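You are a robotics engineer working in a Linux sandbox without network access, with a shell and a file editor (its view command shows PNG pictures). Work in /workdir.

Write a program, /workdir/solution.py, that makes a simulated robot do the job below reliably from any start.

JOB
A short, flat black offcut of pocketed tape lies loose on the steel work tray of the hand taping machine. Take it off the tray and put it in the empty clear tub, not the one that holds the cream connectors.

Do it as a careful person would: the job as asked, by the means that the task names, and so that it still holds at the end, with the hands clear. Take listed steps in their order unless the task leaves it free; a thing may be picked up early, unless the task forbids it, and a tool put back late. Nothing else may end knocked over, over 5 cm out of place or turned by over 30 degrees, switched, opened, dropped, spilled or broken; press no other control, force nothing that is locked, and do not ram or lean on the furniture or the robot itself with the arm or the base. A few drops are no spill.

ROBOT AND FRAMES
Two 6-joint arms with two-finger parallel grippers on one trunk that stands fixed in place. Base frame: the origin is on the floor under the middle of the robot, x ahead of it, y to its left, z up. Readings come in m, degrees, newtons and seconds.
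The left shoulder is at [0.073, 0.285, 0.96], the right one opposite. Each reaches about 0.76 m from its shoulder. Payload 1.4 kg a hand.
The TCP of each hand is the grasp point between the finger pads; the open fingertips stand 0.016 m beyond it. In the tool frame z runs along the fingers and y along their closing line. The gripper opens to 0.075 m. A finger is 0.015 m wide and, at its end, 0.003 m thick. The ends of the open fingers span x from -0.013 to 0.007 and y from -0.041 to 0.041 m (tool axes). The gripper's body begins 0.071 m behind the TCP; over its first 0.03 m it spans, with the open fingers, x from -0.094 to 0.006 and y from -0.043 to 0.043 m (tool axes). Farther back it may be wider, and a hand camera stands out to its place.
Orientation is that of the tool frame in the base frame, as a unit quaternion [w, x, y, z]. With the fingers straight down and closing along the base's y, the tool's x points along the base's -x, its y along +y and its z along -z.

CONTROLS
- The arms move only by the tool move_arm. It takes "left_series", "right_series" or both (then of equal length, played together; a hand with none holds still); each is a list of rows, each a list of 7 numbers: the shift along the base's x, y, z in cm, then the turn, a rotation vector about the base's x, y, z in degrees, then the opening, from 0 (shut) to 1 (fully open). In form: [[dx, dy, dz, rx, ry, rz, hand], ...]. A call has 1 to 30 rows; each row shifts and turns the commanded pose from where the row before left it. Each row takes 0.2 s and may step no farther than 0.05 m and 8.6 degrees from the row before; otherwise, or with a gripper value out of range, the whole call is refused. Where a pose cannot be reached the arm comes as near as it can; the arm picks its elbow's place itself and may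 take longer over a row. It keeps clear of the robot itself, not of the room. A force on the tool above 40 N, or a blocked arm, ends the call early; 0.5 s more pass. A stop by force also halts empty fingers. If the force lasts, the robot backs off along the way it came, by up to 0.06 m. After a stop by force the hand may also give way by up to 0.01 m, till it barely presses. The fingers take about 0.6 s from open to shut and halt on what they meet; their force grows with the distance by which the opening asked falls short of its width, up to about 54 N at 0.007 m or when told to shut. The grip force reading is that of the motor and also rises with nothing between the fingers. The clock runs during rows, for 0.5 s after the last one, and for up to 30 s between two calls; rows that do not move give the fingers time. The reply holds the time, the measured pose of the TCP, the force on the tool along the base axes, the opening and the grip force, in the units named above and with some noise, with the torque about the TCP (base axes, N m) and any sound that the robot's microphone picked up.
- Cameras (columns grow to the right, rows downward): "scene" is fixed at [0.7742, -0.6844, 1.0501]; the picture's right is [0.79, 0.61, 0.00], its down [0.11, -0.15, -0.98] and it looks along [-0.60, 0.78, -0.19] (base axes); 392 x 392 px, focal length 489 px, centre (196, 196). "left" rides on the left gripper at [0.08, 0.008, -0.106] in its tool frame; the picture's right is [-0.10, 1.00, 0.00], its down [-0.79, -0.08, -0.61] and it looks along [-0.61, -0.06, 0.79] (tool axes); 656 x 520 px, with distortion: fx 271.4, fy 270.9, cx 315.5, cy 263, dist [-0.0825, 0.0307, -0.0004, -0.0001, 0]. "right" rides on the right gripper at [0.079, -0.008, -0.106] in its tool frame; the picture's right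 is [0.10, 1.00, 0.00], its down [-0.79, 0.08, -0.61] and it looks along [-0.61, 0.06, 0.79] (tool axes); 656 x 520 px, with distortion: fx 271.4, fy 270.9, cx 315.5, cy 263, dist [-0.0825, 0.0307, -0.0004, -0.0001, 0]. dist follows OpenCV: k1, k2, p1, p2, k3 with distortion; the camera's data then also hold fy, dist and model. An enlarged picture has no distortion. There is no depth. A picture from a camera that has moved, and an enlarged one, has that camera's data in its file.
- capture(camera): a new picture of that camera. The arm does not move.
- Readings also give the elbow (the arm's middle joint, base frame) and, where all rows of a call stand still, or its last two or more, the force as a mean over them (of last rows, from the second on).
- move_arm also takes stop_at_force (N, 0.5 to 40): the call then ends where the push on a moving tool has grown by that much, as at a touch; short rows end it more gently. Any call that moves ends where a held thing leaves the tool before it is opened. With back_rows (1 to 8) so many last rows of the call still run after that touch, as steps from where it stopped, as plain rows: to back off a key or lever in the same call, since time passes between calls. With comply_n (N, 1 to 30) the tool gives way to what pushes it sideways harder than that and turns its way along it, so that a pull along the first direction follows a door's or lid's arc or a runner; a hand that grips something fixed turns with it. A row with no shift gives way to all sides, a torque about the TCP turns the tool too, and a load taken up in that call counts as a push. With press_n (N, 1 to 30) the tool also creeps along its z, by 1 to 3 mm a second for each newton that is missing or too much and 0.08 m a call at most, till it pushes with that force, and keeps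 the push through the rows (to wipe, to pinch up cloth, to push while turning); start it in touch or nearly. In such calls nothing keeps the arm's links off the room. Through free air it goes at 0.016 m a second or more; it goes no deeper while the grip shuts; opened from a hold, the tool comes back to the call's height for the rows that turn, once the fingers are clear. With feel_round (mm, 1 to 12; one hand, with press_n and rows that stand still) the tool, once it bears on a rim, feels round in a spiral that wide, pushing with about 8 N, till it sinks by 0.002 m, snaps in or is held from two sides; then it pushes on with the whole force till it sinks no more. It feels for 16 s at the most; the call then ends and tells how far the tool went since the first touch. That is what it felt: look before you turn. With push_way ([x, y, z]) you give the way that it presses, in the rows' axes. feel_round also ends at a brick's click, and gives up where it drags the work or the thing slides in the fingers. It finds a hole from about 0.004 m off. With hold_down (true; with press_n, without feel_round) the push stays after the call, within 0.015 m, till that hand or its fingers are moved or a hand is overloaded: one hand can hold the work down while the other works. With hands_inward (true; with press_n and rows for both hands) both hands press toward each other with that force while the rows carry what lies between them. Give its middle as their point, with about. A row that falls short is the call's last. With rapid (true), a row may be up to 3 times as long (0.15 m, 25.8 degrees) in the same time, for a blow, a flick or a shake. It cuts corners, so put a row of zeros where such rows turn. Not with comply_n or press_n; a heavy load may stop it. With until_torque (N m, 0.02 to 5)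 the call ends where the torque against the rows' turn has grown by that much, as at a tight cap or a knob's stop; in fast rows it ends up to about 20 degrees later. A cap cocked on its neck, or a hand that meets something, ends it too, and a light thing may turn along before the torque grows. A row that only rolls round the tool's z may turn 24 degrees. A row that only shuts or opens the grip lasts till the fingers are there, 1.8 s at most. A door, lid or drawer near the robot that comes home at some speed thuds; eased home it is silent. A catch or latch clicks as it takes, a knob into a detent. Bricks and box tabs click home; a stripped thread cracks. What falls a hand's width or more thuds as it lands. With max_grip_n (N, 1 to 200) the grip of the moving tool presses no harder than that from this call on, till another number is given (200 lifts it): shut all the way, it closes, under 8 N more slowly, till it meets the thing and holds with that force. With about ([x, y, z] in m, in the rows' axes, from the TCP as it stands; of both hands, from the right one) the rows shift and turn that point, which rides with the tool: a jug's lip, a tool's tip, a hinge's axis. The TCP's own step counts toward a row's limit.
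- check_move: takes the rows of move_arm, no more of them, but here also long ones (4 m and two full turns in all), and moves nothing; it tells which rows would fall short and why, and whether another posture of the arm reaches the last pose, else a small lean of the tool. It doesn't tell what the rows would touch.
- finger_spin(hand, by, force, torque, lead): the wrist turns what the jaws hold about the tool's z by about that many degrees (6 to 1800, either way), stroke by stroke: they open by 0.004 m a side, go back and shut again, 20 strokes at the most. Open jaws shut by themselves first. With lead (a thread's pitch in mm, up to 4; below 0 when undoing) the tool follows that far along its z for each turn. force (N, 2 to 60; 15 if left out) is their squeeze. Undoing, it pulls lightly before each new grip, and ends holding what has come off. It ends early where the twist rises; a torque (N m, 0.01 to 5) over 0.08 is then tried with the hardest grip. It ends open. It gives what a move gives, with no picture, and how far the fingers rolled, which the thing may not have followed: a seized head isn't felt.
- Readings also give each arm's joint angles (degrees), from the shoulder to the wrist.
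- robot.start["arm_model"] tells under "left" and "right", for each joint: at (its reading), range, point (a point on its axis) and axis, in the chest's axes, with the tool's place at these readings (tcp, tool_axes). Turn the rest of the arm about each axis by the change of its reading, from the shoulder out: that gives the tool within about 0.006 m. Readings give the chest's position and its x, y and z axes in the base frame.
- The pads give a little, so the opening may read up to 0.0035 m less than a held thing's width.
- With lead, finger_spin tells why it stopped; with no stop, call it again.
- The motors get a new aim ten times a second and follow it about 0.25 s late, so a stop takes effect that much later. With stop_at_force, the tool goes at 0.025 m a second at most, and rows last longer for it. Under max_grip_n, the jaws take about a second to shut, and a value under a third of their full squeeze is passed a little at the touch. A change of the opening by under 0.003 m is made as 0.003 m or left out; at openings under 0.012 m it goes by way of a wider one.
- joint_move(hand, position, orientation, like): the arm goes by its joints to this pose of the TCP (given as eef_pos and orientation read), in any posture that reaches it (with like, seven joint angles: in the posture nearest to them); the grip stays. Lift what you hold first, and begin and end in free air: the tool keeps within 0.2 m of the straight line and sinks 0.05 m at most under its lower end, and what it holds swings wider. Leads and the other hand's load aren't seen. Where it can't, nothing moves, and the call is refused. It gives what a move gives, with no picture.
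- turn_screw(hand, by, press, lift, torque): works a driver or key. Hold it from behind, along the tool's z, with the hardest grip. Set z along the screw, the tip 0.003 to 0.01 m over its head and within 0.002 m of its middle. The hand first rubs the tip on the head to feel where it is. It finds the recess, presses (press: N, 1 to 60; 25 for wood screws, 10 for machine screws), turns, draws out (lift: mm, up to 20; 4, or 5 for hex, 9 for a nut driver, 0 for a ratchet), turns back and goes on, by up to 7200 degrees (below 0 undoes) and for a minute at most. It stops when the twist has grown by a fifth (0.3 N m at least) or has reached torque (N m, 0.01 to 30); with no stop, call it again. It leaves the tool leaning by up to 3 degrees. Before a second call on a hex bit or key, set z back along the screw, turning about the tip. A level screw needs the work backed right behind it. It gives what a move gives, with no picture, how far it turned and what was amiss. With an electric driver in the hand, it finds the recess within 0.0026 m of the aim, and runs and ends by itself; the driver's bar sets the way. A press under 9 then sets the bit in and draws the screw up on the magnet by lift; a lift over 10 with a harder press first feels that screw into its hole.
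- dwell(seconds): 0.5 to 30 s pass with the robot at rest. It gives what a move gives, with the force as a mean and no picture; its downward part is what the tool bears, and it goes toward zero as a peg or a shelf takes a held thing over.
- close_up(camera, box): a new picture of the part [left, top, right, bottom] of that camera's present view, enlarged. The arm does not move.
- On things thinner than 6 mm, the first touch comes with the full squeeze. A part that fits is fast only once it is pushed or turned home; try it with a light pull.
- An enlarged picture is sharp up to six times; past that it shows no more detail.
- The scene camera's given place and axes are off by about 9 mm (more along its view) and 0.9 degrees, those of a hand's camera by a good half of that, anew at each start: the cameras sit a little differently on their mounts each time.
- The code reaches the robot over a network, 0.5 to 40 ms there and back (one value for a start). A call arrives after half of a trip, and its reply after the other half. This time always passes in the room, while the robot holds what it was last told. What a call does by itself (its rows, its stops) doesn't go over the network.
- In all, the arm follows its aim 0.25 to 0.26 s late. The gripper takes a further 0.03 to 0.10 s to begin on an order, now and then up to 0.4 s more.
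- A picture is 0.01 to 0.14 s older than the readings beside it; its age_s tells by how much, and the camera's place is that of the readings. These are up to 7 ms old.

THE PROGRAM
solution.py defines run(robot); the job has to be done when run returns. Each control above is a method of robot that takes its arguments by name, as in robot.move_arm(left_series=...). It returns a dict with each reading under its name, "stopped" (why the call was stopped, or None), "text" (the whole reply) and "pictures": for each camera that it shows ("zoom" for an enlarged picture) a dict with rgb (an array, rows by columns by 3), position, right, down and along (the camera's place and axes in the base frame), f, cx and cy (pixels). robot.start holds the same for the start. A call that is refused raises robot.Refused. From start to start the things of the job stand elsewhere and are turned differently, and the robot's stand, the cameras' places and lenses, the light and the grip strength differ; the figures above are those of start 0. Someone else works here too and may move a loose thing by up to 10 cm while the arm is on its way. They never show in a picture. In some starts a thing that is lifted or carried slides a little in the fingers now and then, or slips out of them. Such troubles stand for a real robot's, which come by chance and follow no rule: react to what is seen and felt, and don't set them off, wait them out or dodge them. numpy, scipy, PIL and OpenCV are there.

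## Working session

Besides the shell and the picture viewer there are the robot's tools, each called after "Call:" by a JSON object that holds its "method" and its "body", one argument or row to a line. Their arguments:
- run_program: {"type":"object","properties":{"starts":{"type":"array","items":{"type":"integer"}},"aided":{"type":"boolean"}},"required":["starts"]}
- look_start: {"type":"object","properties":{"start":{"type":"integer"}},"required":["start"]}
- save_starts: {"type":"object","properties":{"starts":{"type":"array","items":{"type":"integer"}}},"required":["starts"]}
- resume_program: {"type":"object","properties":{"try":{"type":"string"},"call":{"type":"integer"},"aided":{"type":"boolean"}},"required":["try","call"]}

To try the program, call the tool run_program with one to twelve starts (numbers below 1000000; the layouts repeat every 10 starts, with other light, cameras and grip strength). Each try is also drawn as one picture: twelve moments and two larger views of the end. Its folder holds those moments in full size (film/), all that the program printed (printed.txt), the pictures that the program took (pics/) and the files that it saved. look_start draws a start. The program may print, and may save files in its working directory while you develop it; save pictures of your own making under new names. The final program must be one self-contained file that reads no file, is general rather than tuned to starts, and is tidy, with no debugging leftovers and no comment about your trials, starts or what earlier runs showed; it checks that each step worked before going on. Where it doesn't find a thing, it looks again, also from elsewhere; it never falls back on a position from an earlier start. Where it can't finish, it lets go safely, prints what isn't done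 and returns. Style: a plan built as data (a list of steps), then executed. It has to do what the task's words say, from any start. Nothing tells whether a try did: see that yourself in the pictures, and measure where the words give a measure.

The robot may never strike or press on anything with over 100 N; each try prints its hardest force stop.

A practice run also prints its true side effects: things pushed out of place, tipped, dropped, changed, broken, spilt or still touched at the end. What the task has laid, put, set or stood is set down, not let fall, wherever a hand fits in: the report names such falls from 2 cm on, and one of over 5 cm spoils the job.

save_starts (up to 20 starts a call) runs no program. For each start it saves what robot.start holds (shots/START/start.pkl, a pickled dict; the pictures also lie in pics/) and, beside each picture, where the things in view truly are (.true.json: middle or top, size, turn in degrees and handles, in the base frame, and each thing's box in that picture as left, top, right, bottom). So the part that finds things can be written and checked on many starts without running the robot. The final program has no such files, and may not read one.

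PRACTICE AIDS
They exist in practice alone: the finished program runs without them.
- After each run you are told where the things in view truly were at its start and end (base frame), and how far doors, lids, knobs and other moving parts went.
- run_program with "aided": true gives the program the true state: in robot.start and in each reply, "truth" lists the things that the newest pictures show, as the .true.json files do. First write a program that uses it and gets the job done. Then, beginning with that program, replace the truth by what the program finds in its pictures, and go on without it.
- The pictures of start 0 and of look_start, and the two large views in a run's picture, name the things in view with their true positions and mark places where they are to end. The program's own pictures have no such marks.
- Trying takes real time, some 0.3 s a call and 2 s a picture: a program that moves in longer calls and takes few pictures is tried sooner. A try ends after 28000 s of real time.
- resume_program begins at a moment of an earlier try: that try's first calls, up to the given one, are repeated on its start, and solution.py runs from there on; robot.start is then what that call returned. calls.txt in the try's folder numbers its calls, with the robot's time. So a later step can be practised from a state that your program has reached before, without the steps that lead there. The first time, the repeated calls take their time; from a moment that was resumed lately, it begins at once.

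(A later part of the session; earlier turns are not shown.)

```bash
cd /workdir && ls -la . src dev runs && cat src/a_base.py
```

```text
.:
total 20556
drwxr-xr-x  8 agent agent    4096 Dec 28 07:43 .
drwxr-xr-x 22 root  root     4096 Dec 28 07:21 ..
drwxr-xr-x  2 agent agent    4096 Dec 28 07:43 dev
-rw-r--r--  1 agent agent 6425726 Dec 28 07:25 m_left.png
-rw-r--r--  1 agent agent 6253493 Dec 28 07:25 m_right.png
-rw-r--r--  1 agent agent 3291281 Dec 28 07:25 m_scene.png
drwxr-xr-x  2 agent agent    4096 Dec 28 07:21 pics
drwxr-xr-x 13 agent agent    4096 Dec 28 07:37 runs
drwxr-xr-x 22 agent agent    4096 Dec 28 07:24 shots
-rw-r--r--  1 agent agent    5450 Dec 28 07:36 solution.py
drwxr-xr-x  2 agent agent    4096 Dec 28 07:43 src
drwxr-xr-x  3 agent agent    4096 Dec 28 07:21 start0
-rw-r--r--  1 agent agent 4293054 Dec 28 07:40 t.png
-rw-r--r--  1 agent agent  730855 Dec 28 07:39 t2.png
-rw-r--r--  1 agent agent     603 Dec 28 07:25 tab.py

dev:
total 52
drwxr-xr-x 2 agent agent 4096 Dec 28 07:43 .
drwxr-xr-x 8 agent agent 4096 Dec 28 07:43 ..
-rw-r--r-- 1 agent agent 1393 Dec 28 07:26 common.py
-rw-r--r-- 1 agent agent  897 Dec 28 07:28 e2.py
-rw-r--r-- 1 agent agent 1214 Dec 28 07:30 e3.py
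-rw-r--r-- 1 agent agent 1382 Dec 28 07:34 e4.py
-rw-r--r-- 1 agent agent 1390 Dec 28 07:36 e5.py
-rw-r--r-- 1 agent agent 2234 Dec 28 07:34 explib.py
-rw-r--r-- 1 agent agent 1826 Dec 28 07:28 kin.py
-rw-r--r-- 1 agent agent  938 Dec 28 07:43 load.py
-rw-r--r-- 1 agent agent  835 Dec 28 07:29 mont.py
-rw-r--r-- 1 agent agent  763 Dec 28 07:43 t1.py
-rw-r--r-- 1 agent agent 3109 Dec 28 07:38 vis0.py

runs:
total 52
drwxr-xr-x 13 agent agent 4096 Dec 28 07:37 .
drwxr-xr-x  8 agent agent 4096 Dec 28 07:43 ..
drwxr-xr-x  4 agent agent 4096 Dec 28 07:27 002_start6
drwxr-xr-x  4 agent agent 4096 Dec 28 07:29 003_start6
drwxr-xr-x  4 agent agent 4096 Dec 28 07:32 004_start7
drwxr-xr-x  4 agent agent 4096 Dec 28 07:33 005_start7
drwxr-xr-x  4 agent agent 4096 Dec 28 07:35 006_start7
drwxr-xr-x  4 agent agent 4096 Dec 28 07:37 007_start0
drwxr-xr-x  4 agent agent 4096 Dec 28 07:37 007_start2
drwxr-xr-x  4 agent agent 4096 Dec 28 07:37 007_start3
drwxr-xr-x  4 agent agent 4096 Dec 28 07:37 007_start5
drwxr-xr-x  4 agent agent 4096 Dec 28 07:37 007_start8
drwxr-xr-x  4 agent agent 4096 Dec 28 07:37 007_start9

src:
total 32
drwxr-xr-x 2 agent agent  4096 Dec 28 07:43 .
drwxr-xr-x 8 agent agent  4096 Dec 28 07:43 ..
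-rw-r--r-- 1 agent agent  5242 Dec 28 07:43 a_base.py
-rw-r--r-- 1 agent agent 16365 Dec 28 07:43 b_vision.py
"""Take the tape offcut off the steel tray and put it in the empty clear tub.

The offcut is as long as the tub and the tub narrows downward, so the offcut
goes in sloping: one end is set on the floor in a corner, and the other end is
laid against the opposite corner, below the rim.

Poses are 4 x 4 matrices in the base frame. Lengths are in metres.
"""
import itertools
from collections import namedtuple

import cv2
import numpy as np
from scipy import ndimage
from scipy.optimize import least_squares
from scipy.spatial.transform import Rotation

DEG = np.pi / 180

# The offcut: x along it, z out of the face that shows the pockets.
TAPE_HALF = np.array([0.080, 0.012, 0.003])
POCKET_HALF = (0.0041, 0.0055)
POCKET_XS = (np.arange(10) - 4.5) * 0.016

# The tubs: origin in the middle of the foot, x along the long side.
TubShape = namedtuple("TubShape", "rim floor height")
EMPTY_TUB = TubShape(np.array([0.0795, 0.0545]), np.array([0.0726, 0.0476]), 0.060)
CONNECTOR_TUB = TubShape(np.array([0.0995, 0.067]), np.array([0.094, 0.0615]), 0.045)
TUB_FLOOR = 0.004

# The machine, as (lower corner, upper corner), from the top of its green button.
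BUTTON_HEIGHT = 0.722
BUTTON_RADIUS = 0.013
TRAY = np.array([[0.140, -0.157, -0.006], [0.400, 0.370, 0.014]])
MACHINE_PARTS = np.array([
    [[0.400, -0.160, 0.0], [0.404, 0.370, 0.135]],      # back wall of the tray
    [[0.240, -0.160, 0.0], [0.404, -0.156, 0.135]],     # side wall of the tray
    [[0.040, -0.160, 0.0], [0.122, 0.800, 0.055]],      # tape track
    [[0.120, 0.150, 0.0], [0.145, 0.200, 0.060]],       # sensor beside the track
    [[0.150, -0.800, -0.2], [0.280, -0.225, 0.200]],    # carrier reel
])

GRIP_FORCE = 20
TIP = np.array([0.0005, 0.0, 0.016])
FULL_OPENING = 0.075
PICK_OPENING = 0.044
RELEASE_OPENING = 0.034
TOOL_DOWN = np.diag([1.0, -1.0, -1.0])


class Setback(Exception):
    """A step did not work."""


# ---------------------------------------------------------------- geometry

def turn(vector):
    return cv2.Rodrigues(np.asarray(vector, float))[0]


def turn_vector(rotation):
    return Rotation.from_matrix(rotation).as_rotvec()


def yaw_pitch_roll(yaw, pitch=0.0, roll=0.0):
    return turn([0, 0, yaw]) @ turn([0, pitch, 0]) @ turn([roll, 0, 0])


def frame(rotation=np.eye(3), position=(0, 0, 0)):
    pose = np.eye(4)
    pose[:3, :3], pose[:3, 3] = rotation, position
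    return pose


def inverse(pose):
    return frame(pose[:3, :3].T, -pose[:3, :3].T @ pose[:3, 3])


def carry(pose, points):
    return np.asarray(points, float) @ pose[:3, :3].T + pose[:3, 3]


def shifted(pose, shift):
    return frame(pose[:3, :3], pose[:3, 3] + shift)


def turned(pose, rotation):
    """The pose turned about its own origin; the rotation is in base axes."""
    return frame(rotation @ pose[:3, :3], pose[:3, 3])


def between(start, end, share):
    twist = turn_vector(end[:3, :3] @ start[:3, :3].T)
    return shifted(turned(start, turn(share * twist)), share * (end - start)[:3, 3])


def apart(a, b):
    """Distance and angle between two poses."""
    return np.linalg.norm((a - b)[:3, 3]), np.linalg.norm(turn_vector(a[:3, :3] @ b[:3, :3].T))


def unit(vectors):
    return vectors / np.linalg.norm(vectors, axis=-1, keepdims=True)


def box_points(low, high, step):
    axes = [np.linspace(a, b, int(np.ceil(abs(b - a) / step)) + 1) for a, b in zip(low, high)]
    return np.array(list(itertools.product(*axes)))


def box_distance(points, middle, half):
    """Signed distance from a box, in two or three dimensions."""
    over = np.abs(points - middle) - half
    return np.linalg.norm(np.maximum(over, 0), axis=-1) + np.minimum(over.max(-1), 0)


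def like(pose, other):
    """The pose of a thing with two equal ends, with its x pointing as the other's does."""
    return pose if pose[:3, 0] @ other[:3, 0] >= 0 else pose @ frame(turn([0, 0, np.pi]))


TAPE_CORNERS = box_points(-TAPE_HALF, TAPE_HALF, 1.0)
TAPE_POINTS = box_points(-TAPE_HALF, TAPE_HALF, 0.008)


def gripper_parts(opening):
    """Convex pieces that make up the gripper, as their corners in the tool frame."""
    sections = [(0.016, -0.005, 0.003), (-0.009, -0.030, 0.008), (-0.034, -0.058, 0.018),
                (-0.045, -0.094, 0.024), (-0.061, -0.094, 0.024)]    # z, heel's x, thickness
    parts = []
    for side in (-1, 1):
        rings = [[(x, side * (opening / 2 + y), z) for x in (heel, 0.007) for y in (0, thick)]
                 for z, heel, thick in sections]
        parts += [np.array(a + b) for a, b in zip(rings, rings[1:])]
    parts.append(box_points((-0.094, -0.043, -0.055), (0.007, 0.043, -0.101), 1.0))
    parts.append(box_points((-0.095, -0.030, -0.101), (-0.014, 0.030, -0.170), 1.0))
    return parts


def gripper_points(opening, camera):
    """Points on the gripper's skin, in the tool frame; camera is its camera's place."""
    points = [box_points(camera - (0.018, 0.015, 0.025), camera + (0.022, 0.015, 0.012), 0.012)]
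    for part in gripper_parts(opening):
        for i, j in itertools.combinations(range(8), 2):
            if i ^ j in (1, 2, 4):
                count = int(np.linalg.norm(part[i] - part[j]) / 0.004) + 2
                points.append(np.linspace(part[i], part[j], count))
    return np.vstack(points)
```

```bash
cd /workdir && cat src/b_vision.py
```

```text
# ---------------------------------------------------------------- pictures

def camera_pose(picture):
    axes = np.array([picture["right"], picture["down"], picture["along"]], float).T
    return frame(Rotation.from_matrix(axes).as_matrix(), picture["position"])


class View:
    """A hand camera's picture, with the best known poses of the camera and the tool."""

    def __init__(self, picture, camera, tool, opening):
        self.rgb = np.asarray(picture["rgb"], np.uint8)
        self.grey = cv2.cvtColor(self.rgb, cv2.COLOR_RGB2GRAY).astype(np.float32)
        self.lens = np.array([[picture["f"], 0, picture["cx"] - 0.5],
                              [0, picture.get("fy", picture["f"]), picture["cy"] - 0.5],
                              [0, 0, 1]])
        self.dist = np.array(picture.get("dist", np.zeros(5)), float)
        self.camera, self.tool, self.opening = camera, tool, opening
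        self.hidden = np.zeros(self.grey.shape, np.uint8)
        for part in gripper_parts(opening):
            self.hide(carry(tool, part), 0.001)

    def project(self, points):
        local = carry(inverse(self.camera), points)
        flat = np.clip(local[..., :2] / np.maximum(local[..., 2:], 1e-3), -3, 3)
        r2 = (flat ** 2).sum(-1, keepdims=True)
        flat = flat * (1 + r2 * (self.dist[0] + r2 * self.dist[1]))
        return flat * self.lens[[0, 1], [0, 1]] + self.lens[:2, 2]

    def rays(self, pixels):
        flat = cv2.undistortPoints(np.asarray(pixels, float).reshape(-1, 1, 2), self.lens, self.dist)
        return unit(np.c_[flat[:, 0], np.ones(len(flat))] @ self.camera[:3, :3].T)

    def hide(self, corners, margin):
        """Leave out what lies behind a convex thing."""
        grown = (corners[:, None] + box_points([-margin] * 3, [margin] * 3, 1.0)).reshape(-1, 3)
        cv2.fillConvexPoly(self.hidden, cv2.convexHull(self.project(grown).astype(np.int32)), 1)

    def sample(self, points, image=None):
        """The picture's values at a 2-D array of points, and which of them can be seen."""
        pixels = self.project(points).astype(np.float32)
        values = cv2.remap(self.grey if image is None else image, pixels, None, cv2.INTER_LINEAR,
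                           borderMode=cv2.BORDER_REPLICATE)
        return values, cv2.remap(self.hidden, pixels, None, cv2.INTER_NEAREST, borderValue=1) == 0

    def smoothed(self, pose, size):
        """The grey picture without the detail that is finer than size at the pose."""
        pixels = size * self.lens[0, 0] / np.linalg.norm((pose - self.camera)[:3, 3])
        return cv2.GaussianBlur(self.grey, (0, 0), max(pixels, 0.3))


def plane_grid(plane, half, step):
    x, y = np.meshgrid(*[np.arange(-h, h + step / 2, step) for h in half], indexing="ij")
    return carry(plane, np.stack([x, y, 0 * x], -1))


def levelling_turn(view, limit):
    """The turn that lines the picture's straight edges up with the room's three axes."""
    ends = cv2.createLineSegmentDetector().detect(view.grey.astype(np.uint8))[0].reshape(-1, 2, 2)
    length = np.linalg.norm(ends[:, 0] - ends[:, 1], axis=1)
    column, row = ends.mean(1).astype(int).T
    near_gripper = cv2.dilate(view.hidden, np.ones((25, 25), np.uint8))
    keep = (length > 14) & (near_gripper[row, column] == 0)
    normals = unit(np.cross(view.rays(ends[keep, 0]), view.rays(ends[keep, 1])))
    weight = np.minimum(length[keep], 120) / 50

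    def misses(vector):
        return np.abs(normals @ turn(vector).T).min(1)

    def support(vector):
        return weight @ np.exp(-(misses(vector) / DEG) ** 2) * (1 - 0.1 * (vector @ vector) / limit ** 2)

    best = max(box_points([-limit] * 3, [limit] * 3, DEG), key=support)
    for scale in (DEG, DEG / 2):
        best = least_squares(lambda v: misses(v) * np.sqrt(weight), best, loss="arctan", f_scale=scale).x
    return turn(best)


# An edge of a model: its ends, and whether its left side, seen from the model's
# +z, is the brighter (1) or the darker one (-1), or it is just a fine line (0).
Edge = namedtuple("Edge", "start end shade weight")
Fit = namedtuple("Fit", "pose score seen")


def edge_answers(view, image, edges, pose, offsets):
    """How strongly each edge shows when moved sideways by each offset, from 0 to 1."""
    start, end = carry(pose, [e.start for e in edges]), carry(pose, [e.end for e in edges])
    middle = (start + end) / 2
    left = unit(np.cross(view.camera[:3, 3] - middle, end - start))
    along = np.linspace(start, end, 12, axis=1)
    points = along[:, :, None] + offsets[:, None] * left[:, None, None]
    values, seen = view.sample(points.reshape(-1, len(offsets), 3), image)
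    profile = np.log(values + 25).reshape(points.shape[:3]).mean(1)
    seen = ndimage.minimum_filter1d(seen.reshape(points.shape[:3]).all(1), 9, axis=1)
    pixel = np.linalg.norm(middle - view.camera[:3, 3], axis=1).mean() / view.lens[0, 0]
    blur = max(0.0005, 0.6 * pixel) / (offsets[1] - offsets[0])
    slope = ndimage.gaussian_filter1d(profile, blur, order=1, mode="nearest") * blur
    bend = ndimage.gaussian_filter1d(profile - profile.mean(1, keepdims=True), blur, order=2,
                                     mode="nearest") * blur ** 2
    shade = np.array([e.shade for e in edges])[:, None]
    strength = np.where(shade == 0, np.hypot(slope, 1.5 * bend) / 0.02, np.maximum(slope * shade, 0) / 0.08)
    return seen * strength / (1 + strength), seen[:, len(offsets) // 2], middle, left


def fit_edges(view, edges, guess, shift_spread, turn_spread, reaches):
    """Move a model from the guessed pose till its edges lie on the picture's edges."""
    pose, image = guess, view.smoothed(guess, 0.0002)
    weight = np.array([e.weight for e in edges], float)
    trust = np.diag(1 / np.r_[np.ones(3) * shift_spread, np.ones(3) * turn_spread] ** 2)
    for reach in reaches:
        offsets = np.arange(-round(reach * 12000) - 8, round(reach * 12000) + 9) * 0.00025
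        answers, seen, middle, left = edge_answers(view, image, edges, pose, offsets)
        moves = np.c_[left, np.cross(middle - pose[:3, 3], left)]
        so_far = np.r_[(pose - guess)[:3, 3], turn_vector(pose[:3, :3] @ guess[:3, :3].T)]
        step = np.zeros(6)
        for _ in range(8):
            away = offsets - (moves @ step)[:, None]
            near = np.exp(-0.5 * (away / reach) ** 2)
            pull = answers ** 3 * near
            target = (pull @ offsets) / (pull.sum(1) + 1e-12)
            sure = weight * seen * (answers * near).max(1) / reach ** 2
            step = np.linalg.solve((moves.T * sure) @ moves + trust,
                                   moves.T @ (sure * target) - trust @ so_far)
        pose = shifted(turned(pose, turn(step[3:])), step[:3])
    offsets = np.arange(-16, 17) * 0.00025
    answers, seen, _, _ = edge_answers(view, image, edges, pose, offsets)
    standing_out = answers[:, 14:19].max(1) - np.percentile(answers, 25, axis=1)
    weight_seen = weight * seen
    return Fit(pose, weight_seen @ standing_out / max(weight_seen.sum(), 1e-9), weight_seen.sum() / weight.sum())


def rectangle_edges(middle, half, shade, weight, piece=1.0, round_corner=0.0):
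    """The edges of a level rectangle, with its inside on their left."""
    corners = [np.add(middle, (a * half[0], b * half[1], 0)) for a, b in ((1, 1), (-1, 1), (-1, -1), (1, -1))]
    edges = []
    for a, b in zip(corners, corners[1:] + corners[:1]):
        trim = unit(b - a) * round_corner
        stops = np.linspace(a + trim, b - trim, int(np.linalg.norm(b - a) / piece) + 2)
        edges += [Edge(p, q, shade, weight) for p, q in zip(stops, stops[1:])]
    return edges


# ---------------------------------------------------------------- finding things

def find_button(view):
    """The top of the machine's round green button, or None."""
    red, green, blue = np.moveaxis(cv2.GaussianBlur(view.rgb, (0, 0), 1).astype(float), -1, 0)
    is_green = (green > 1.25 * red + 5) & (green > 1.05 * blue + 5) & (green > 70)
    eye = view.camera[:3, 3]
    found = []
    for outline in cv2.findContours(is_green.astype(np.uint8), cv2.RETR_LIST, cv2.CHAIN_APPROX_NONE)[0]:
        rays = view.rays(outline)
        if len(rays) < 30 or rays[:, 2].max() > -0.5:
            continue
        ring = eye + rays * (BUTTON_HEIGHT - eye[2]) / rays[:, 2:]
        middle = (ring.min(0) + ring.max(0)) / 2
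        radii = np.linalg.norm(ring - middle, axis=1)
        around, _ = view.sample(middle + 2.2 * (ring - middle)[None])
        misfit = abs(radii.mean() / BUTTON_RADIUS - 1) + 2 * radii.std() / radii.mean()
        if misfit < 0.6 and np.median(around) > 120:
            found.append((misfit, middle))
    return min(found, key=lambda f: f[0])[1] if found else None


def finger_edges(opening):
    """The outline of the two fingertips as their camera sees it, in the tool frame."""
    edges = []
    for side in (-1, 1):
        outline = [(-0.025, 0.0, -0.004), (-0.015, 0.0, 0.006), (-0.005, 0.0, 0.016), (0.006, 0.0005, 0.016),
                   (0.006, 0.0025, 0.016), (0.006, 0.003, 0.014), (0.006, 0.005, 0.004), (0.006, 0.007, -0.006)]
        points = [np.array([x, side * (opening / 2 + y), z]) for x, y, z in outline]
        edges += [Edge(points[i], points[i + 1], side, 4 if i == 3 else 1) for i in (0, 1, 3, 5, 6)]
    return edges


TAPE_OUTLINE = rectangle_edges((0, 0, TAPE_HALF[2]), TAPE_HALF, -1, 0.7, piece=0.017, round_corner=0.001)
TAPE_EDGES = TAPE_OUTLINE + [edge for x in POCKET_XS for edge in rectangle_edges(
    (x, 0, TAPE_HALF[2]), POCKET_HALF, 1, 1.0, round_corner=0.001)]


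def pocket_rows(view, plane, half):
    """Rows of evenly spaced light spots near a plane, as (spot numbers, points), best first."""
    grid = plane_grid(plane, half, 0.001)
    grey, seen = view.sample(grid, view.smoothed(plane, 0.0005))
    shade = ndimage.gaussian_filter(np.log(grey + 25), 2.8)
    xx, yy = ndimage.correlate1d(shade, [1, -2, 1], 0), ndimage.correlate1d(shade, [1, -2, 1], 1)
    xy = np.gradient(np.gradient(shade, axis=0), axis=1)
    spot = -((xx + yy) / 2 + np.hypot((xx - yy) / 2, xy)) * 2.8 ** 2 * seen
    peaks = np.argwhere((spot == ndimage.maximum_filter(spot, 9)) & (spot > 0.015))
    strength, spots = spot[tuple(peaks.T)], grid[tuple(peaks.T)]
    gaps = np.linalg.norm(spots[:, None] - spots, axis=2)
    rows = []
    for first, second in np.argwhere((gaps > 0.011) & (gaps < 0.026)):
        row, stride, number = {0: first, 1: second}, spots[second] - spots[first], 1
        while number < len(POCKET_XS) - 1 and number - max(row) < 3:
            number += 1
            last = max(row)
            misses = np.linalg.norm(spots - spots[row[last]] - stride * (number - last), axis=1)
            if misses.min() < 0.2 * np.linalg.norm(stride):
                row[number] = misses.argmin()
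                stride = (stride + (spots[row[number]] - spots[row[last]]) / (number - last)) / 2
        if len(row) >= 4:
            rows.append(row)
    rows.sort(key=lambda row: -np.sqrt(strength[list(row.values())]).sum())
    taken, chosen = set(), []
    for row in rows:
        if len(taken & set(row.values())) < 2:
            taken |= set(row.values())
            chosen.append((np.array(list(row)), spots[list(row.values())]))
    return chosen[:4]


def pose_from_pockets(view, plane, xs, spots):
    """The offcut's pose that puts the pockets at xs on the lines of sight to the spots."""
    eye, normal = view.camera[:3, 3], plane[:3, 2]
    sights, along = unit(spots - eye), unit(spots[-1] - spots[0])
    flat = frame(np.c_[along, np.cross(normal, along), normal], spots.mean(0) - along * xs.mean())
    pockets = np.c_[xs, 0 * xs, 0 * xs + TAPE_HALF[2]]

    def pose(change):
        return flat @ frame(yaw_pitch_roll(change[3], change[4]), change[:3])

    def misses(change):
        off = np.cross(carry(pose(change), pockets) - eye, sights).ravel()
        return np.r_[off / 0.0007, change[2] / 0.03, change[4] / (15 * DEG)]

    return pose(least_squares(misses, np.zeros(5), loss="soft_l1").x)


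def find_tape(view, plane, half):
    """The offcut with its pockets toward the camera, near a rectangle of a plane, or None."""
    fits = []
    for numbers, spots in pocket_rows(view, plane, half):
        for first in range(len(POCKET_XS) - numbers.max()):
            guess = pose_from_pockets(view, plane, POCKET_XS[first + numbers], spots)
            fits.append(fit_edges(view, TAPE_EDGES, guess, 0.01, 10 * DEG, (0.0015, 0.001, 0.0006, 0.0006)))
        if any(fit.score > 0.45 for fit in fits):
            break
    fits = [fit for fit in fits if fit.score > 0.25 and fit.seen > 0.4]
    return max(fits, key=lambda fit: fit.score * fit.seen ** 0.3, default=None)


def cream_spots(view, plane, half):
    """Points of a plane at which the picture shows the connectors' cream and gold."""
    grid = plane_grid(plane, half, 0.002)
    rgb, seen = view.sample(grid, cv2.GaussianBlur(view.rgb, (0, 0), 1.5))
    red, green, blue = np.moveaxis(np.log(rgb + 15.0), -1, 0)
    yellow = (red + green) / 2 - blue
    cream = seen & (yellow > np.median(yellow[seen]) + 0.2) & (red - green < 0.3) if seen.any() else seen
    return grid[ndimage.binary_opening(cream, np.ones((3, 3)))]


def tub_edges(shape, eye):
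    """The lines that a clear tub shows to a camera at eye, in the tub's frame."""
    def from_outside(edge):
        outward = unit(np.cross(edge.end - edge.start, (0, 0, 1)))
        return (eye - edge.start) @ outward > 0.004 + 0.09 * eye[2]

    rim = rectangle_edges((0, 0, shape.height - 0.0005), shape.rim, 0, 1.0, 0.022, 0.011)
    foot = rectangle_edges((0, 0, 0.001), shape.floor + 0.001, 0, 0.4, 0.022, 0.011)
    floor = rectangle_edges((0, 0, TUB_FLOOR), shape.floor - 0.0036, 0, 0.4, 0.022, 0.009)
    return rim + [e for e in foot if from_outside(e)] + [e for e in floor if not from_outside(e)]


def tub_guesses(view, shape, ground, half, yaws):
    """Poses on a rectangle of the ground plane at which a tub's rim and foot meet lines."""
    step = 0.0015
    image = view.smoothed(ground, 0.0005)
    span = np.array(half) + 0.11
    layers = []
    for height, size, weight in ((shape.height, shape.rim, 1.0), (0.002, shape.floor - 0.001, 0.4)):
        grey, seen = view.sample(plane_grid(ground @ frame(position=(0, 0, height)), span, step / 2), image)
        shade = ndimage.gaussian_filter(np.log(grey + 25), 1.0)
        dx, dy = np.gradient(shade)
        moments = [ndimage.gaussian_filter(m, 1.5)[::2, ::2] for m in (dx * dx, dx * dy, dy * dy)]
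        layers.append((moments, ndimage.minimum_filter(seen, 7)[::2, ::2], size, weight))
    centres = plane_grid(np.eye(4), span, step / 2)[::2, ::2]
    outside = np.any(np.abs(centres[..., :2]) > half, -1)
    guesses = []
    for yaw in yaws:
        total = 0
        for (xx, xy, yy), seen, size, weight in layers:
            for axis in (0, 1):
                c, s = np.cos(yaw + axis * np.pi / 2), np.sin(yaw + axis * np.pi / 2)
                across, along = c * c * xx + 2 * c * s * xy + s * s * yy, s * s * xx - 2 * c * s * xy + c * c * yy
                strength = np.sqrt(np.maximum(across - 2 * along, 0)) / 0.006
                line = np.where(seen, strength / (1 + strength), 0.2).astype(np.float32)
                run = np.linspace(-1, 1, 24) * (size[1 - axis] - 0.011)
                for side in (-1, 1):
                    cells = np.rint((side * size[axis] * np.array([c, s]) + np.outer(run, [-s, c])) / step)
                    mean = sum(np.roll(line, -cell, (0, 1)) for cell in cells.astype(int)) / len(run)
                    total = total + weight * np.log(mean + 0.15)
        total[outside] = -np.inf
        for _ in range(2):
            cell = np.unravel_index(total.argmax(), total.shape)
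            guesses.append((total[cell], ground @ frame(turn([0, 0, yaw]), centres[cell])))
            total[np.linalg.norm(centres - centres[cell], axis=-1) < 0.02] = -np.inf
    chosen = []
    for _, pose in sorted(guesses, key=lambda guess: -guess[0]):
        if all(np.any(np.array(apart(like(pose, other), other)) > (0.008, 5 * DEG)) for other in chosen):
            chosen.append(pose)
    return chosen


def fit_tub(view, shape, guess):
    edges = tub_edges(shape, carry(inverse(guess), view.camera[:3, 3]))
    return fit_edges(view, edges, guess, 0.005, np.array([0.7, 0.7, 3]) * DEG, (0.003, 0.002, 0.0012, 0.0008))
```

```bash
cd /workdir && cat dev/kin.py dev/load.py dev/t1.py dev/explib.py dev/mont.py; cat dev/e5.py
```

```text
import numpy as np, pickle
from scipy.spatial.transform import Rotation as Rot
from scipy.optimize import least_squares
DOWN=np.diag([-1.,1,-1])
def rotv(v): return Rot.from_rotvec(v).as_matrix()
def ori(yaw,pitch=0,roll=0): return Rot.from_euler('z',yaw,degrees=True).as_matrix()@DOWN@Rot.from_euler('yx',[pitch,roll],degrees=True).as_matrix()
def pose(r,h):
    q=r[h+'_orientation']; return np.array(r[h+'_eef_pos']),Rot.from_quat([q[1],q[2],q[3],q[0]]).as_matrix()
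J=[0,1,3,4,5,6]
class Arm:
    def __init__(s,start,h):
        m=start['arm_model'][h]; C=np.array(start['chest axes']).T; c=np.array(start['chest position'])
        s.q0=np.radians(m['at'])[J]; s.lim=np.radians(m['range'])[J]
        s.pt=np.array(m['point'])[J]@C.T+c; s.ax=np.array(m['axis'])[J]@C.T; s.ax/=np.linalg.norm(s.ax,axis=1)[:,None]
        s.p0=C@m['tcp']+c; u,_,vt=np.linalg.svd(C@np.array(m['tool_axes']).T); s.R0=u@vt
    def fk(s,q,jac=False):
        R=np.eye(3); t=np.zeros(3); A=[];P=[]
        for i in range(6):
            A.append(R@s.ax[i]); P.append(R@s.pt[i]+t)
            Ri=cvrod(s.ax[i]*(q[i]-s.q0[i])); t=t+R@(s.pt[i]-Ri@s.pt[i]); R=R@Ri
        p=R@s.p0+t
        if jac: return p,R@s.R0,np.vstack([np.cross(A,p-np.array(P)).T,np.array(A).T])
        return p,R@s.R0
    def ik(s,p,R,q=None,margin=3):
        q=s.q0.copy() if q is None else q.copy(); m=np.radians(margin); lo=s.lim[:,0]+m; hi=s.lim[:,1]-m; lo[2]=np.radians(15)
        for it in range(40):
            a,B,Jm=s.fk(q,True); e=np.r_[p-a,.2*cv2.Rodrigues(R@B.T)[0].ravel()]; Jm[3:]*=.2
            if np.linalg.norm(e)<1e-4: return q,True
            d=np.linalg.solve(Jm.T@Jm+1e-5*np.eye(6),Jm.T@e); d*=min(1,.5/np.abs(d).max())
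            q=np.clip(q+d,lo,hi)
        return q,False
import cv2
def cvrod(v): return cv2.Rodrigues(np.asarray(v,float))[0]
import sys,glob,pickle,json,time
sys.path.insert(0,'/workdir/dev')
for f in sorted(glob.glob('/workdir/src/*.py')): exec(compile(open(f).read(),f,'exec'))
from mont import mont
np.set_printoptions(precision=1,suppress=True,linewidth=200)
def rpose(r,h='right'):
    q=r[h+'_orientation']; return frame(Rotation.from_quat([q[1],q[2],q[3],q[0]]).as_matrix(),r[h+'_eef_pos'])
def mkview(pic,read,E=np.eye(3),h='right',d=(0,0,0)):
    T=rpose(read,h); M=inverse(T)@camera_pose(pic); T=turned(T,E); return View(pic,T@shifted(M,d),T,read[h+'_width'])
def draw(im,v,edges,pose,col,k=1):
    for e in edges:
        a,b=((v.project(carry(pose,[e.start,e.end]))+.5)*k-.5)*16; cv2.line(im,tuple(a.astype(int)),tuple(b.astype(int)),col,1,cv2.LINE_AA,4)
def ypr(T): return Rotation.from_matrix(T[:3,:3]).as_euler('ZYX',degrees=True)
def err(T,t,dz=0):
    y=ypr(T); y[0]=(y[0]-t['yaw']+90)%180-90; return np.r_[(T[:3,3]+[0,0,dz]-t['centre'])*1000,y]
exec(open('/workdir/dev/load.py').read())
ims=[]
for i in range(20):
    s=pickle.load(open(f'shots/{i}/start.pkl','rb')); th={t['name']:t for t in json.load(open(f'shots/{i}/pics/000_right.true.json'))['things']}
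    for h in('right','left'):
        t0=time.time(); v=mkview(s['pictures'][h],s,h=h); E=levelling_turn(v,8*DEG); v=mkview(s['pictures'][h],s,E,h); t1=time.time()
        b=find_button(v); 
        if b is None: print(i,h,'no button'); continue
        f=find_tape(v,frame(position=b+TRAY.mean(0)+[0,0,.02]),(.15,.28)); t2=time.time()
        print(i,h,turn_vector(E)/DEG,(b-th['near hand taper feed button']['handles'][0])*1000,None if f is None else (err(f.pose,th['tape sample']),round(f.score,2),round(f.seen,2)),round(t1-t0,2),round(t2-t1,2))
np.set_printoptions(precision=4,suppress=True)
class Ex:
    def __init__(s,robot):
        s.robot=robot; s.r=robot.start; s.log=[]; s.A={h:Arm(robot.start,h) for h in('left','right')}
        s.th={t['name']:t for t in robot.start.get('truth',[])}
    def q(s,h): return np.radians(s.r[h+'_joint angles'])[J]
    def go(s,h,p,R,o=1.,line=False,step=.03,**kw):
        A=s.A[h]; p=np.array(p,float); p0,R0=pose(s.r,h); q0=s.q(h); q1,ok=A.ik(p,R,q0)
        if not ok: print('UNREACHABLE',p,np.degrees(q1)); return
        d=p-p0; w=Rot.from_matrix(R@R0.T).as_rotvec(degrees=True)
        if line:
            n=int(max(np.linalg.norm(d)/step,np.linalg.norm(w)/7)+1)
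            rows=[[*(d*100/n),*(w/n),o]]*n
        else:
            n=int(max(np.linalg.norm(d)/step,np.abs(np.degrees(q1-q0)).max()/6,np.linalg.norm(w)/6)+1)
            P=[(p0,R0)]+[A.fk(q0+(q1-q0)*k/n) for k in range(1,n)]+[(p,R)]
            rows=[[*((b[0]-a[0])*100),*Rot.from_matrix(b[1]@a[1].T).as_rotvec(degrees=True),o] for a,b in zip(P,P[1:])]
        rows+=[[0]*6+[o]]*2
        for k in range(0,len(rows),30):
            r=s.r=s.robot.move_arm(**{h+'_series':rows[k:k+30]},**kw)
            if r['stopped']: break
        q,Q=pose(r,h)
        print(h,'t',r['t'],'pos',q,'err',(q-p)*1000,Rot.from_matrix(Q@R.T).as_rotvec(degrees=True),r['stopped'],r[h+'_force'],r[h+'_joint angles'],r[h+'_width'],r[h+'_finger_force'])
        return r
    def cap(s,c,box=None,tag=''):
        r=s.robot.capture(camera=c) if box is None else s.robot.close_up(camera=c,box=[int(b) for b in box])
        s.log.append(dict(pic=list(r['pictures'].values())[0],cam=c,box=box,tag=tag,truth=r.get('truth'),read={k:v for k,v in s.r.items() if k not in('pictures','text')}))
        for t in r.get('truth') or []: s.th[t['name']]=t
        return s.log[-1]['pic']
    def zoom(s,c,X,half,tag=''):
        p=s.robot.capture(camera=c)['pictures'][c]
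        d=np.array(X)-p['position']; u=p['cx']+p['f']*(d@p['right'])/(d@p['along']); v=p['cy']+p['f']*(d@p['down'])/(d@p['along'])
        H,W=p['rgb'].shape[:2]; u=np.clip(u,half,W-half); v=np.clip(v,half,H-half)
        return s.cap(c,[u-half,v-half,u+half,v+half],tag)
    def save(s): pickle.dump(s.log,open('log.pkl','wb'))
import sys,pickle,cv2,numpy as np
def mont(ims,n,out,size=None):
    H=max(i.shape[0] for i in ims); W=max(i.shape[1] for i in ims)
    ims=[cv2.copyMakeBorder(i,0,H-i.shape[0],0,W-i.shape[1],0) for i in ims]
    while len(ims)%n: ims.append(ims[0]*0)
    m=np.vstack([np.hstack(ims[k:k+n]) for k in range(0,len(ims),n)])
    if size: m=cv2.resize(m,None,fx=size,fy=size,interpolation=cv2.INTER_AREA)
    cv2.imwrite(out,m)
if __name__=='__main__':
    L=pickle.load(open(sys.argv[1]+'/log.pkl','rb'))
    for i,l in enumerate(L): print(i,l['cam'],l['box'],l['tag'],l['pic']['rgb'].shape,l['pic']['f'])
    idx=list(map(int,sys.argv[3:])) or range(len(L))
    ims=[]
    for i in idx:
        im=L[i]['pic']['rgb'][:,:,::-1].copy(); cv2.putText(im,str(i),(5,20),0,.7,(0,0,255),2); ims.append(im)
    mont(ims,int(sys.argv[2]),'t.png')
def run(robot):
    e=Ex(robot); th=e.th
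    T=lambda: th['tape sample']; B=lambda: th['near hand taper reject tub']
    tape=np.array(T()['centre']); tub=np.array(B()['centre']); ty=T()['yaw']%180
    e.go('left',[.22,.25,1.0],ori(0))
    def lean(p,deg):
        d=np.array(p[:2])-[.06,-.3]; d/=np.linalg.norm(d); return rotv(np.radians(deg)*np.array([d[1],-d[0],0]))
    def view(p,yaw,pitch=0,o=1):
        for l in range(0,45,3):
            R=lean(p,l)@ori(yaw,pitch)
            if e.A['right'].ik(np.array(p),R,np.radians([30,40,70,60,90,30-yaw]))[1]: break
        e.go('right',p,R,o)
    e.cap('right',[150,0,656,400])
    view([tub[0]-.12,tub[1],.95],0); e.cap('right'); e.cap('right',[160,60,500,330])
    view([tub[0]-.08,tub[1]-.04,.93],-80); e.cap('right'); e.cap('right',[220,0,580,286])
    view([tape[0],tape[1],.84],ty-180,-5,.6); e.cap('right'); e.cap('right',[160,30,480,284])
    view([tape[0],tape[1],.79],ty-180,-5,.6); e.cap('right'); e.cap('right',[160,30,480,284])
    view([tape[0],tape[1],.88],ty-180,-5,.6)
    view([tub[0]-.02,tub[1]-.03,.89],-70,-5); e.cap('right'); e.cap('right',[140,0,500,286])
    view([tub[0],tub[1],.85],B()['yaw']%180-150,-25,.32); e.cap('right'); e.cap('right',[140,0,500,286])
    view([tub[0]-.05,tub[1],.93],-30); e.cap('right')
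    view([tub[0]-.10,tub[1]+.03,.93],70); e.cap('right'); e.cap('right',[60,0,420,286])
    e.save()
```

```bash
cd /workdir && python3 dev/mont.py runs/007_start0 3 1 2 3 5 7 8 9 10 11 >/dev/null; cat tab.py; python3 tab.py; cat runs/007_start0/printed.txt | head -40
```

```text
import pickle, json, sys, numpy as np
for i in map(int,sys.argv[1:]):
    s=pickle.load(open(f'shots/{i}/start.pkl','rb'))
    th={}
    for c in ['scene','right','left']:
        for t in json.load(open(f'shots/{i}/pics/000_{c}.true.json'))['things']:
            th.setdefault(t['name'],t)
    print(i, 'L',s['left_eef_pos'],'R',s['right_eef_pos'], 'scene',s['pictures']['scene']['position'], s['chest position'], s['chest axes'][0])
    for n,t in th.items():
        if 'connector' in n and 'tub' not in n: continue
        print('    ',n,t['centre'],t.get('size'),t.get('yaw'),t.get('foot_top_z'))
left t 2.8 pos [0.2229 0.2518 0.9997] err [ 2.9  1.8 -0.3] [ 0.1146  0.     -0.1146] None [1.6, -2.4, 1.9] [13.2, -12.8, 0.0, 111.4, 81.4, 90.1, 13.1] 0.0749 0.0
right t 4.7 pos [ 0.371  -0.1608  0.9523] err [-1.  -0.8  2.3] [ 0.3438 -0.3438 -0.2292] None [-4.9, -2.2, -1.1] [21.3, 24.0, 0.0, 81.7, 73.9, 89.7, 21.5] 0.0749 0.1
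right t 8.6 pos [ 0.4124 -0.1983  0.9247] err [ 0.4  1.7 -5.3] [0.1505 1.0712 0.7999] None [3.4, 1.1, -0.4] [9.1, 22.4, 0.0, 90.4, 68.3, 89.6, 88.3] 0.0749 0.0
right t 10.4 pos [ 0.3806 -0.1761  0.841 ] err [ 0.6 -1.1  1. ] [ 0.2385  0.092  -0.8095] None [4.2, 0.5, -1.7] [16.1, 22.4, 0.0, 109.7, 47.9, 94.7, 89.8] 0.0451 0.0
right t 11.8 pos [ 0.3882 -0.1738  0.8066] err [ 8.2  1.2 16.6] [ 0.29   -2.4912 -0.0353] None [-2.0, 0.2, 8.7] [16.5, 25.9, 0.0, 113.5, 38.0, 95.4, 89.4] 0.0448 0.0
right t 13.7 pos [ 0.3689 -0.1791  0.859 ] err [-11.1  -4.1 -21. ] [-0.6874  2.3815  0.3224] None [-0.2, 0.0, -2.4] [16.3, 20.4, 0.0, 107.9, 54.0, 95.1, 89.0] 0.0451 0.0
right t 15.8 pos [ 0.4759 -0.1847  0.8973] err [3.9 5.3 7.3] [ 0.6244 -1.3154 -0.0523] None [-5.8, -1.3, -1.5] [11.5, 36.7, 0.0, 74.0, 67.2, 94.7, 81.6] 0.0749 0.1
right t 17.9 pos [ 0.4926 -0.1614  0.8542] err [ 0.6 -1.4  4.2] [ 0.3637 -0.159  -0.6816] None [-1.4, -1.7, 0.5] [21.4, 40.7, 0.0, 77.5, 55.1, 114.0, 74.7] 0.0245 0.0
right t 20.1 pos [ 0.4393 -0.1622  0.9194] err [ -2.7  -2.2 -10.6] [-1.0692  0.8796  0.4545] None [-0.5, 0.8, -1.8] [15.9, 38.9, 0.0, 66.2, 76.0, 90.8, 45.3] 0.0749 0.0
right t 24.5 pos [ 0.3942 -0.1291  0.9326] err [2.2 0.9 2.6] [0.3284 0.9293 0.0497] None [3.1, 1.9, 1.3] [31.0, 31.9, 0.0, 74.5, 74.2, 89.2, -39.1] 0.0749 0.0
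```

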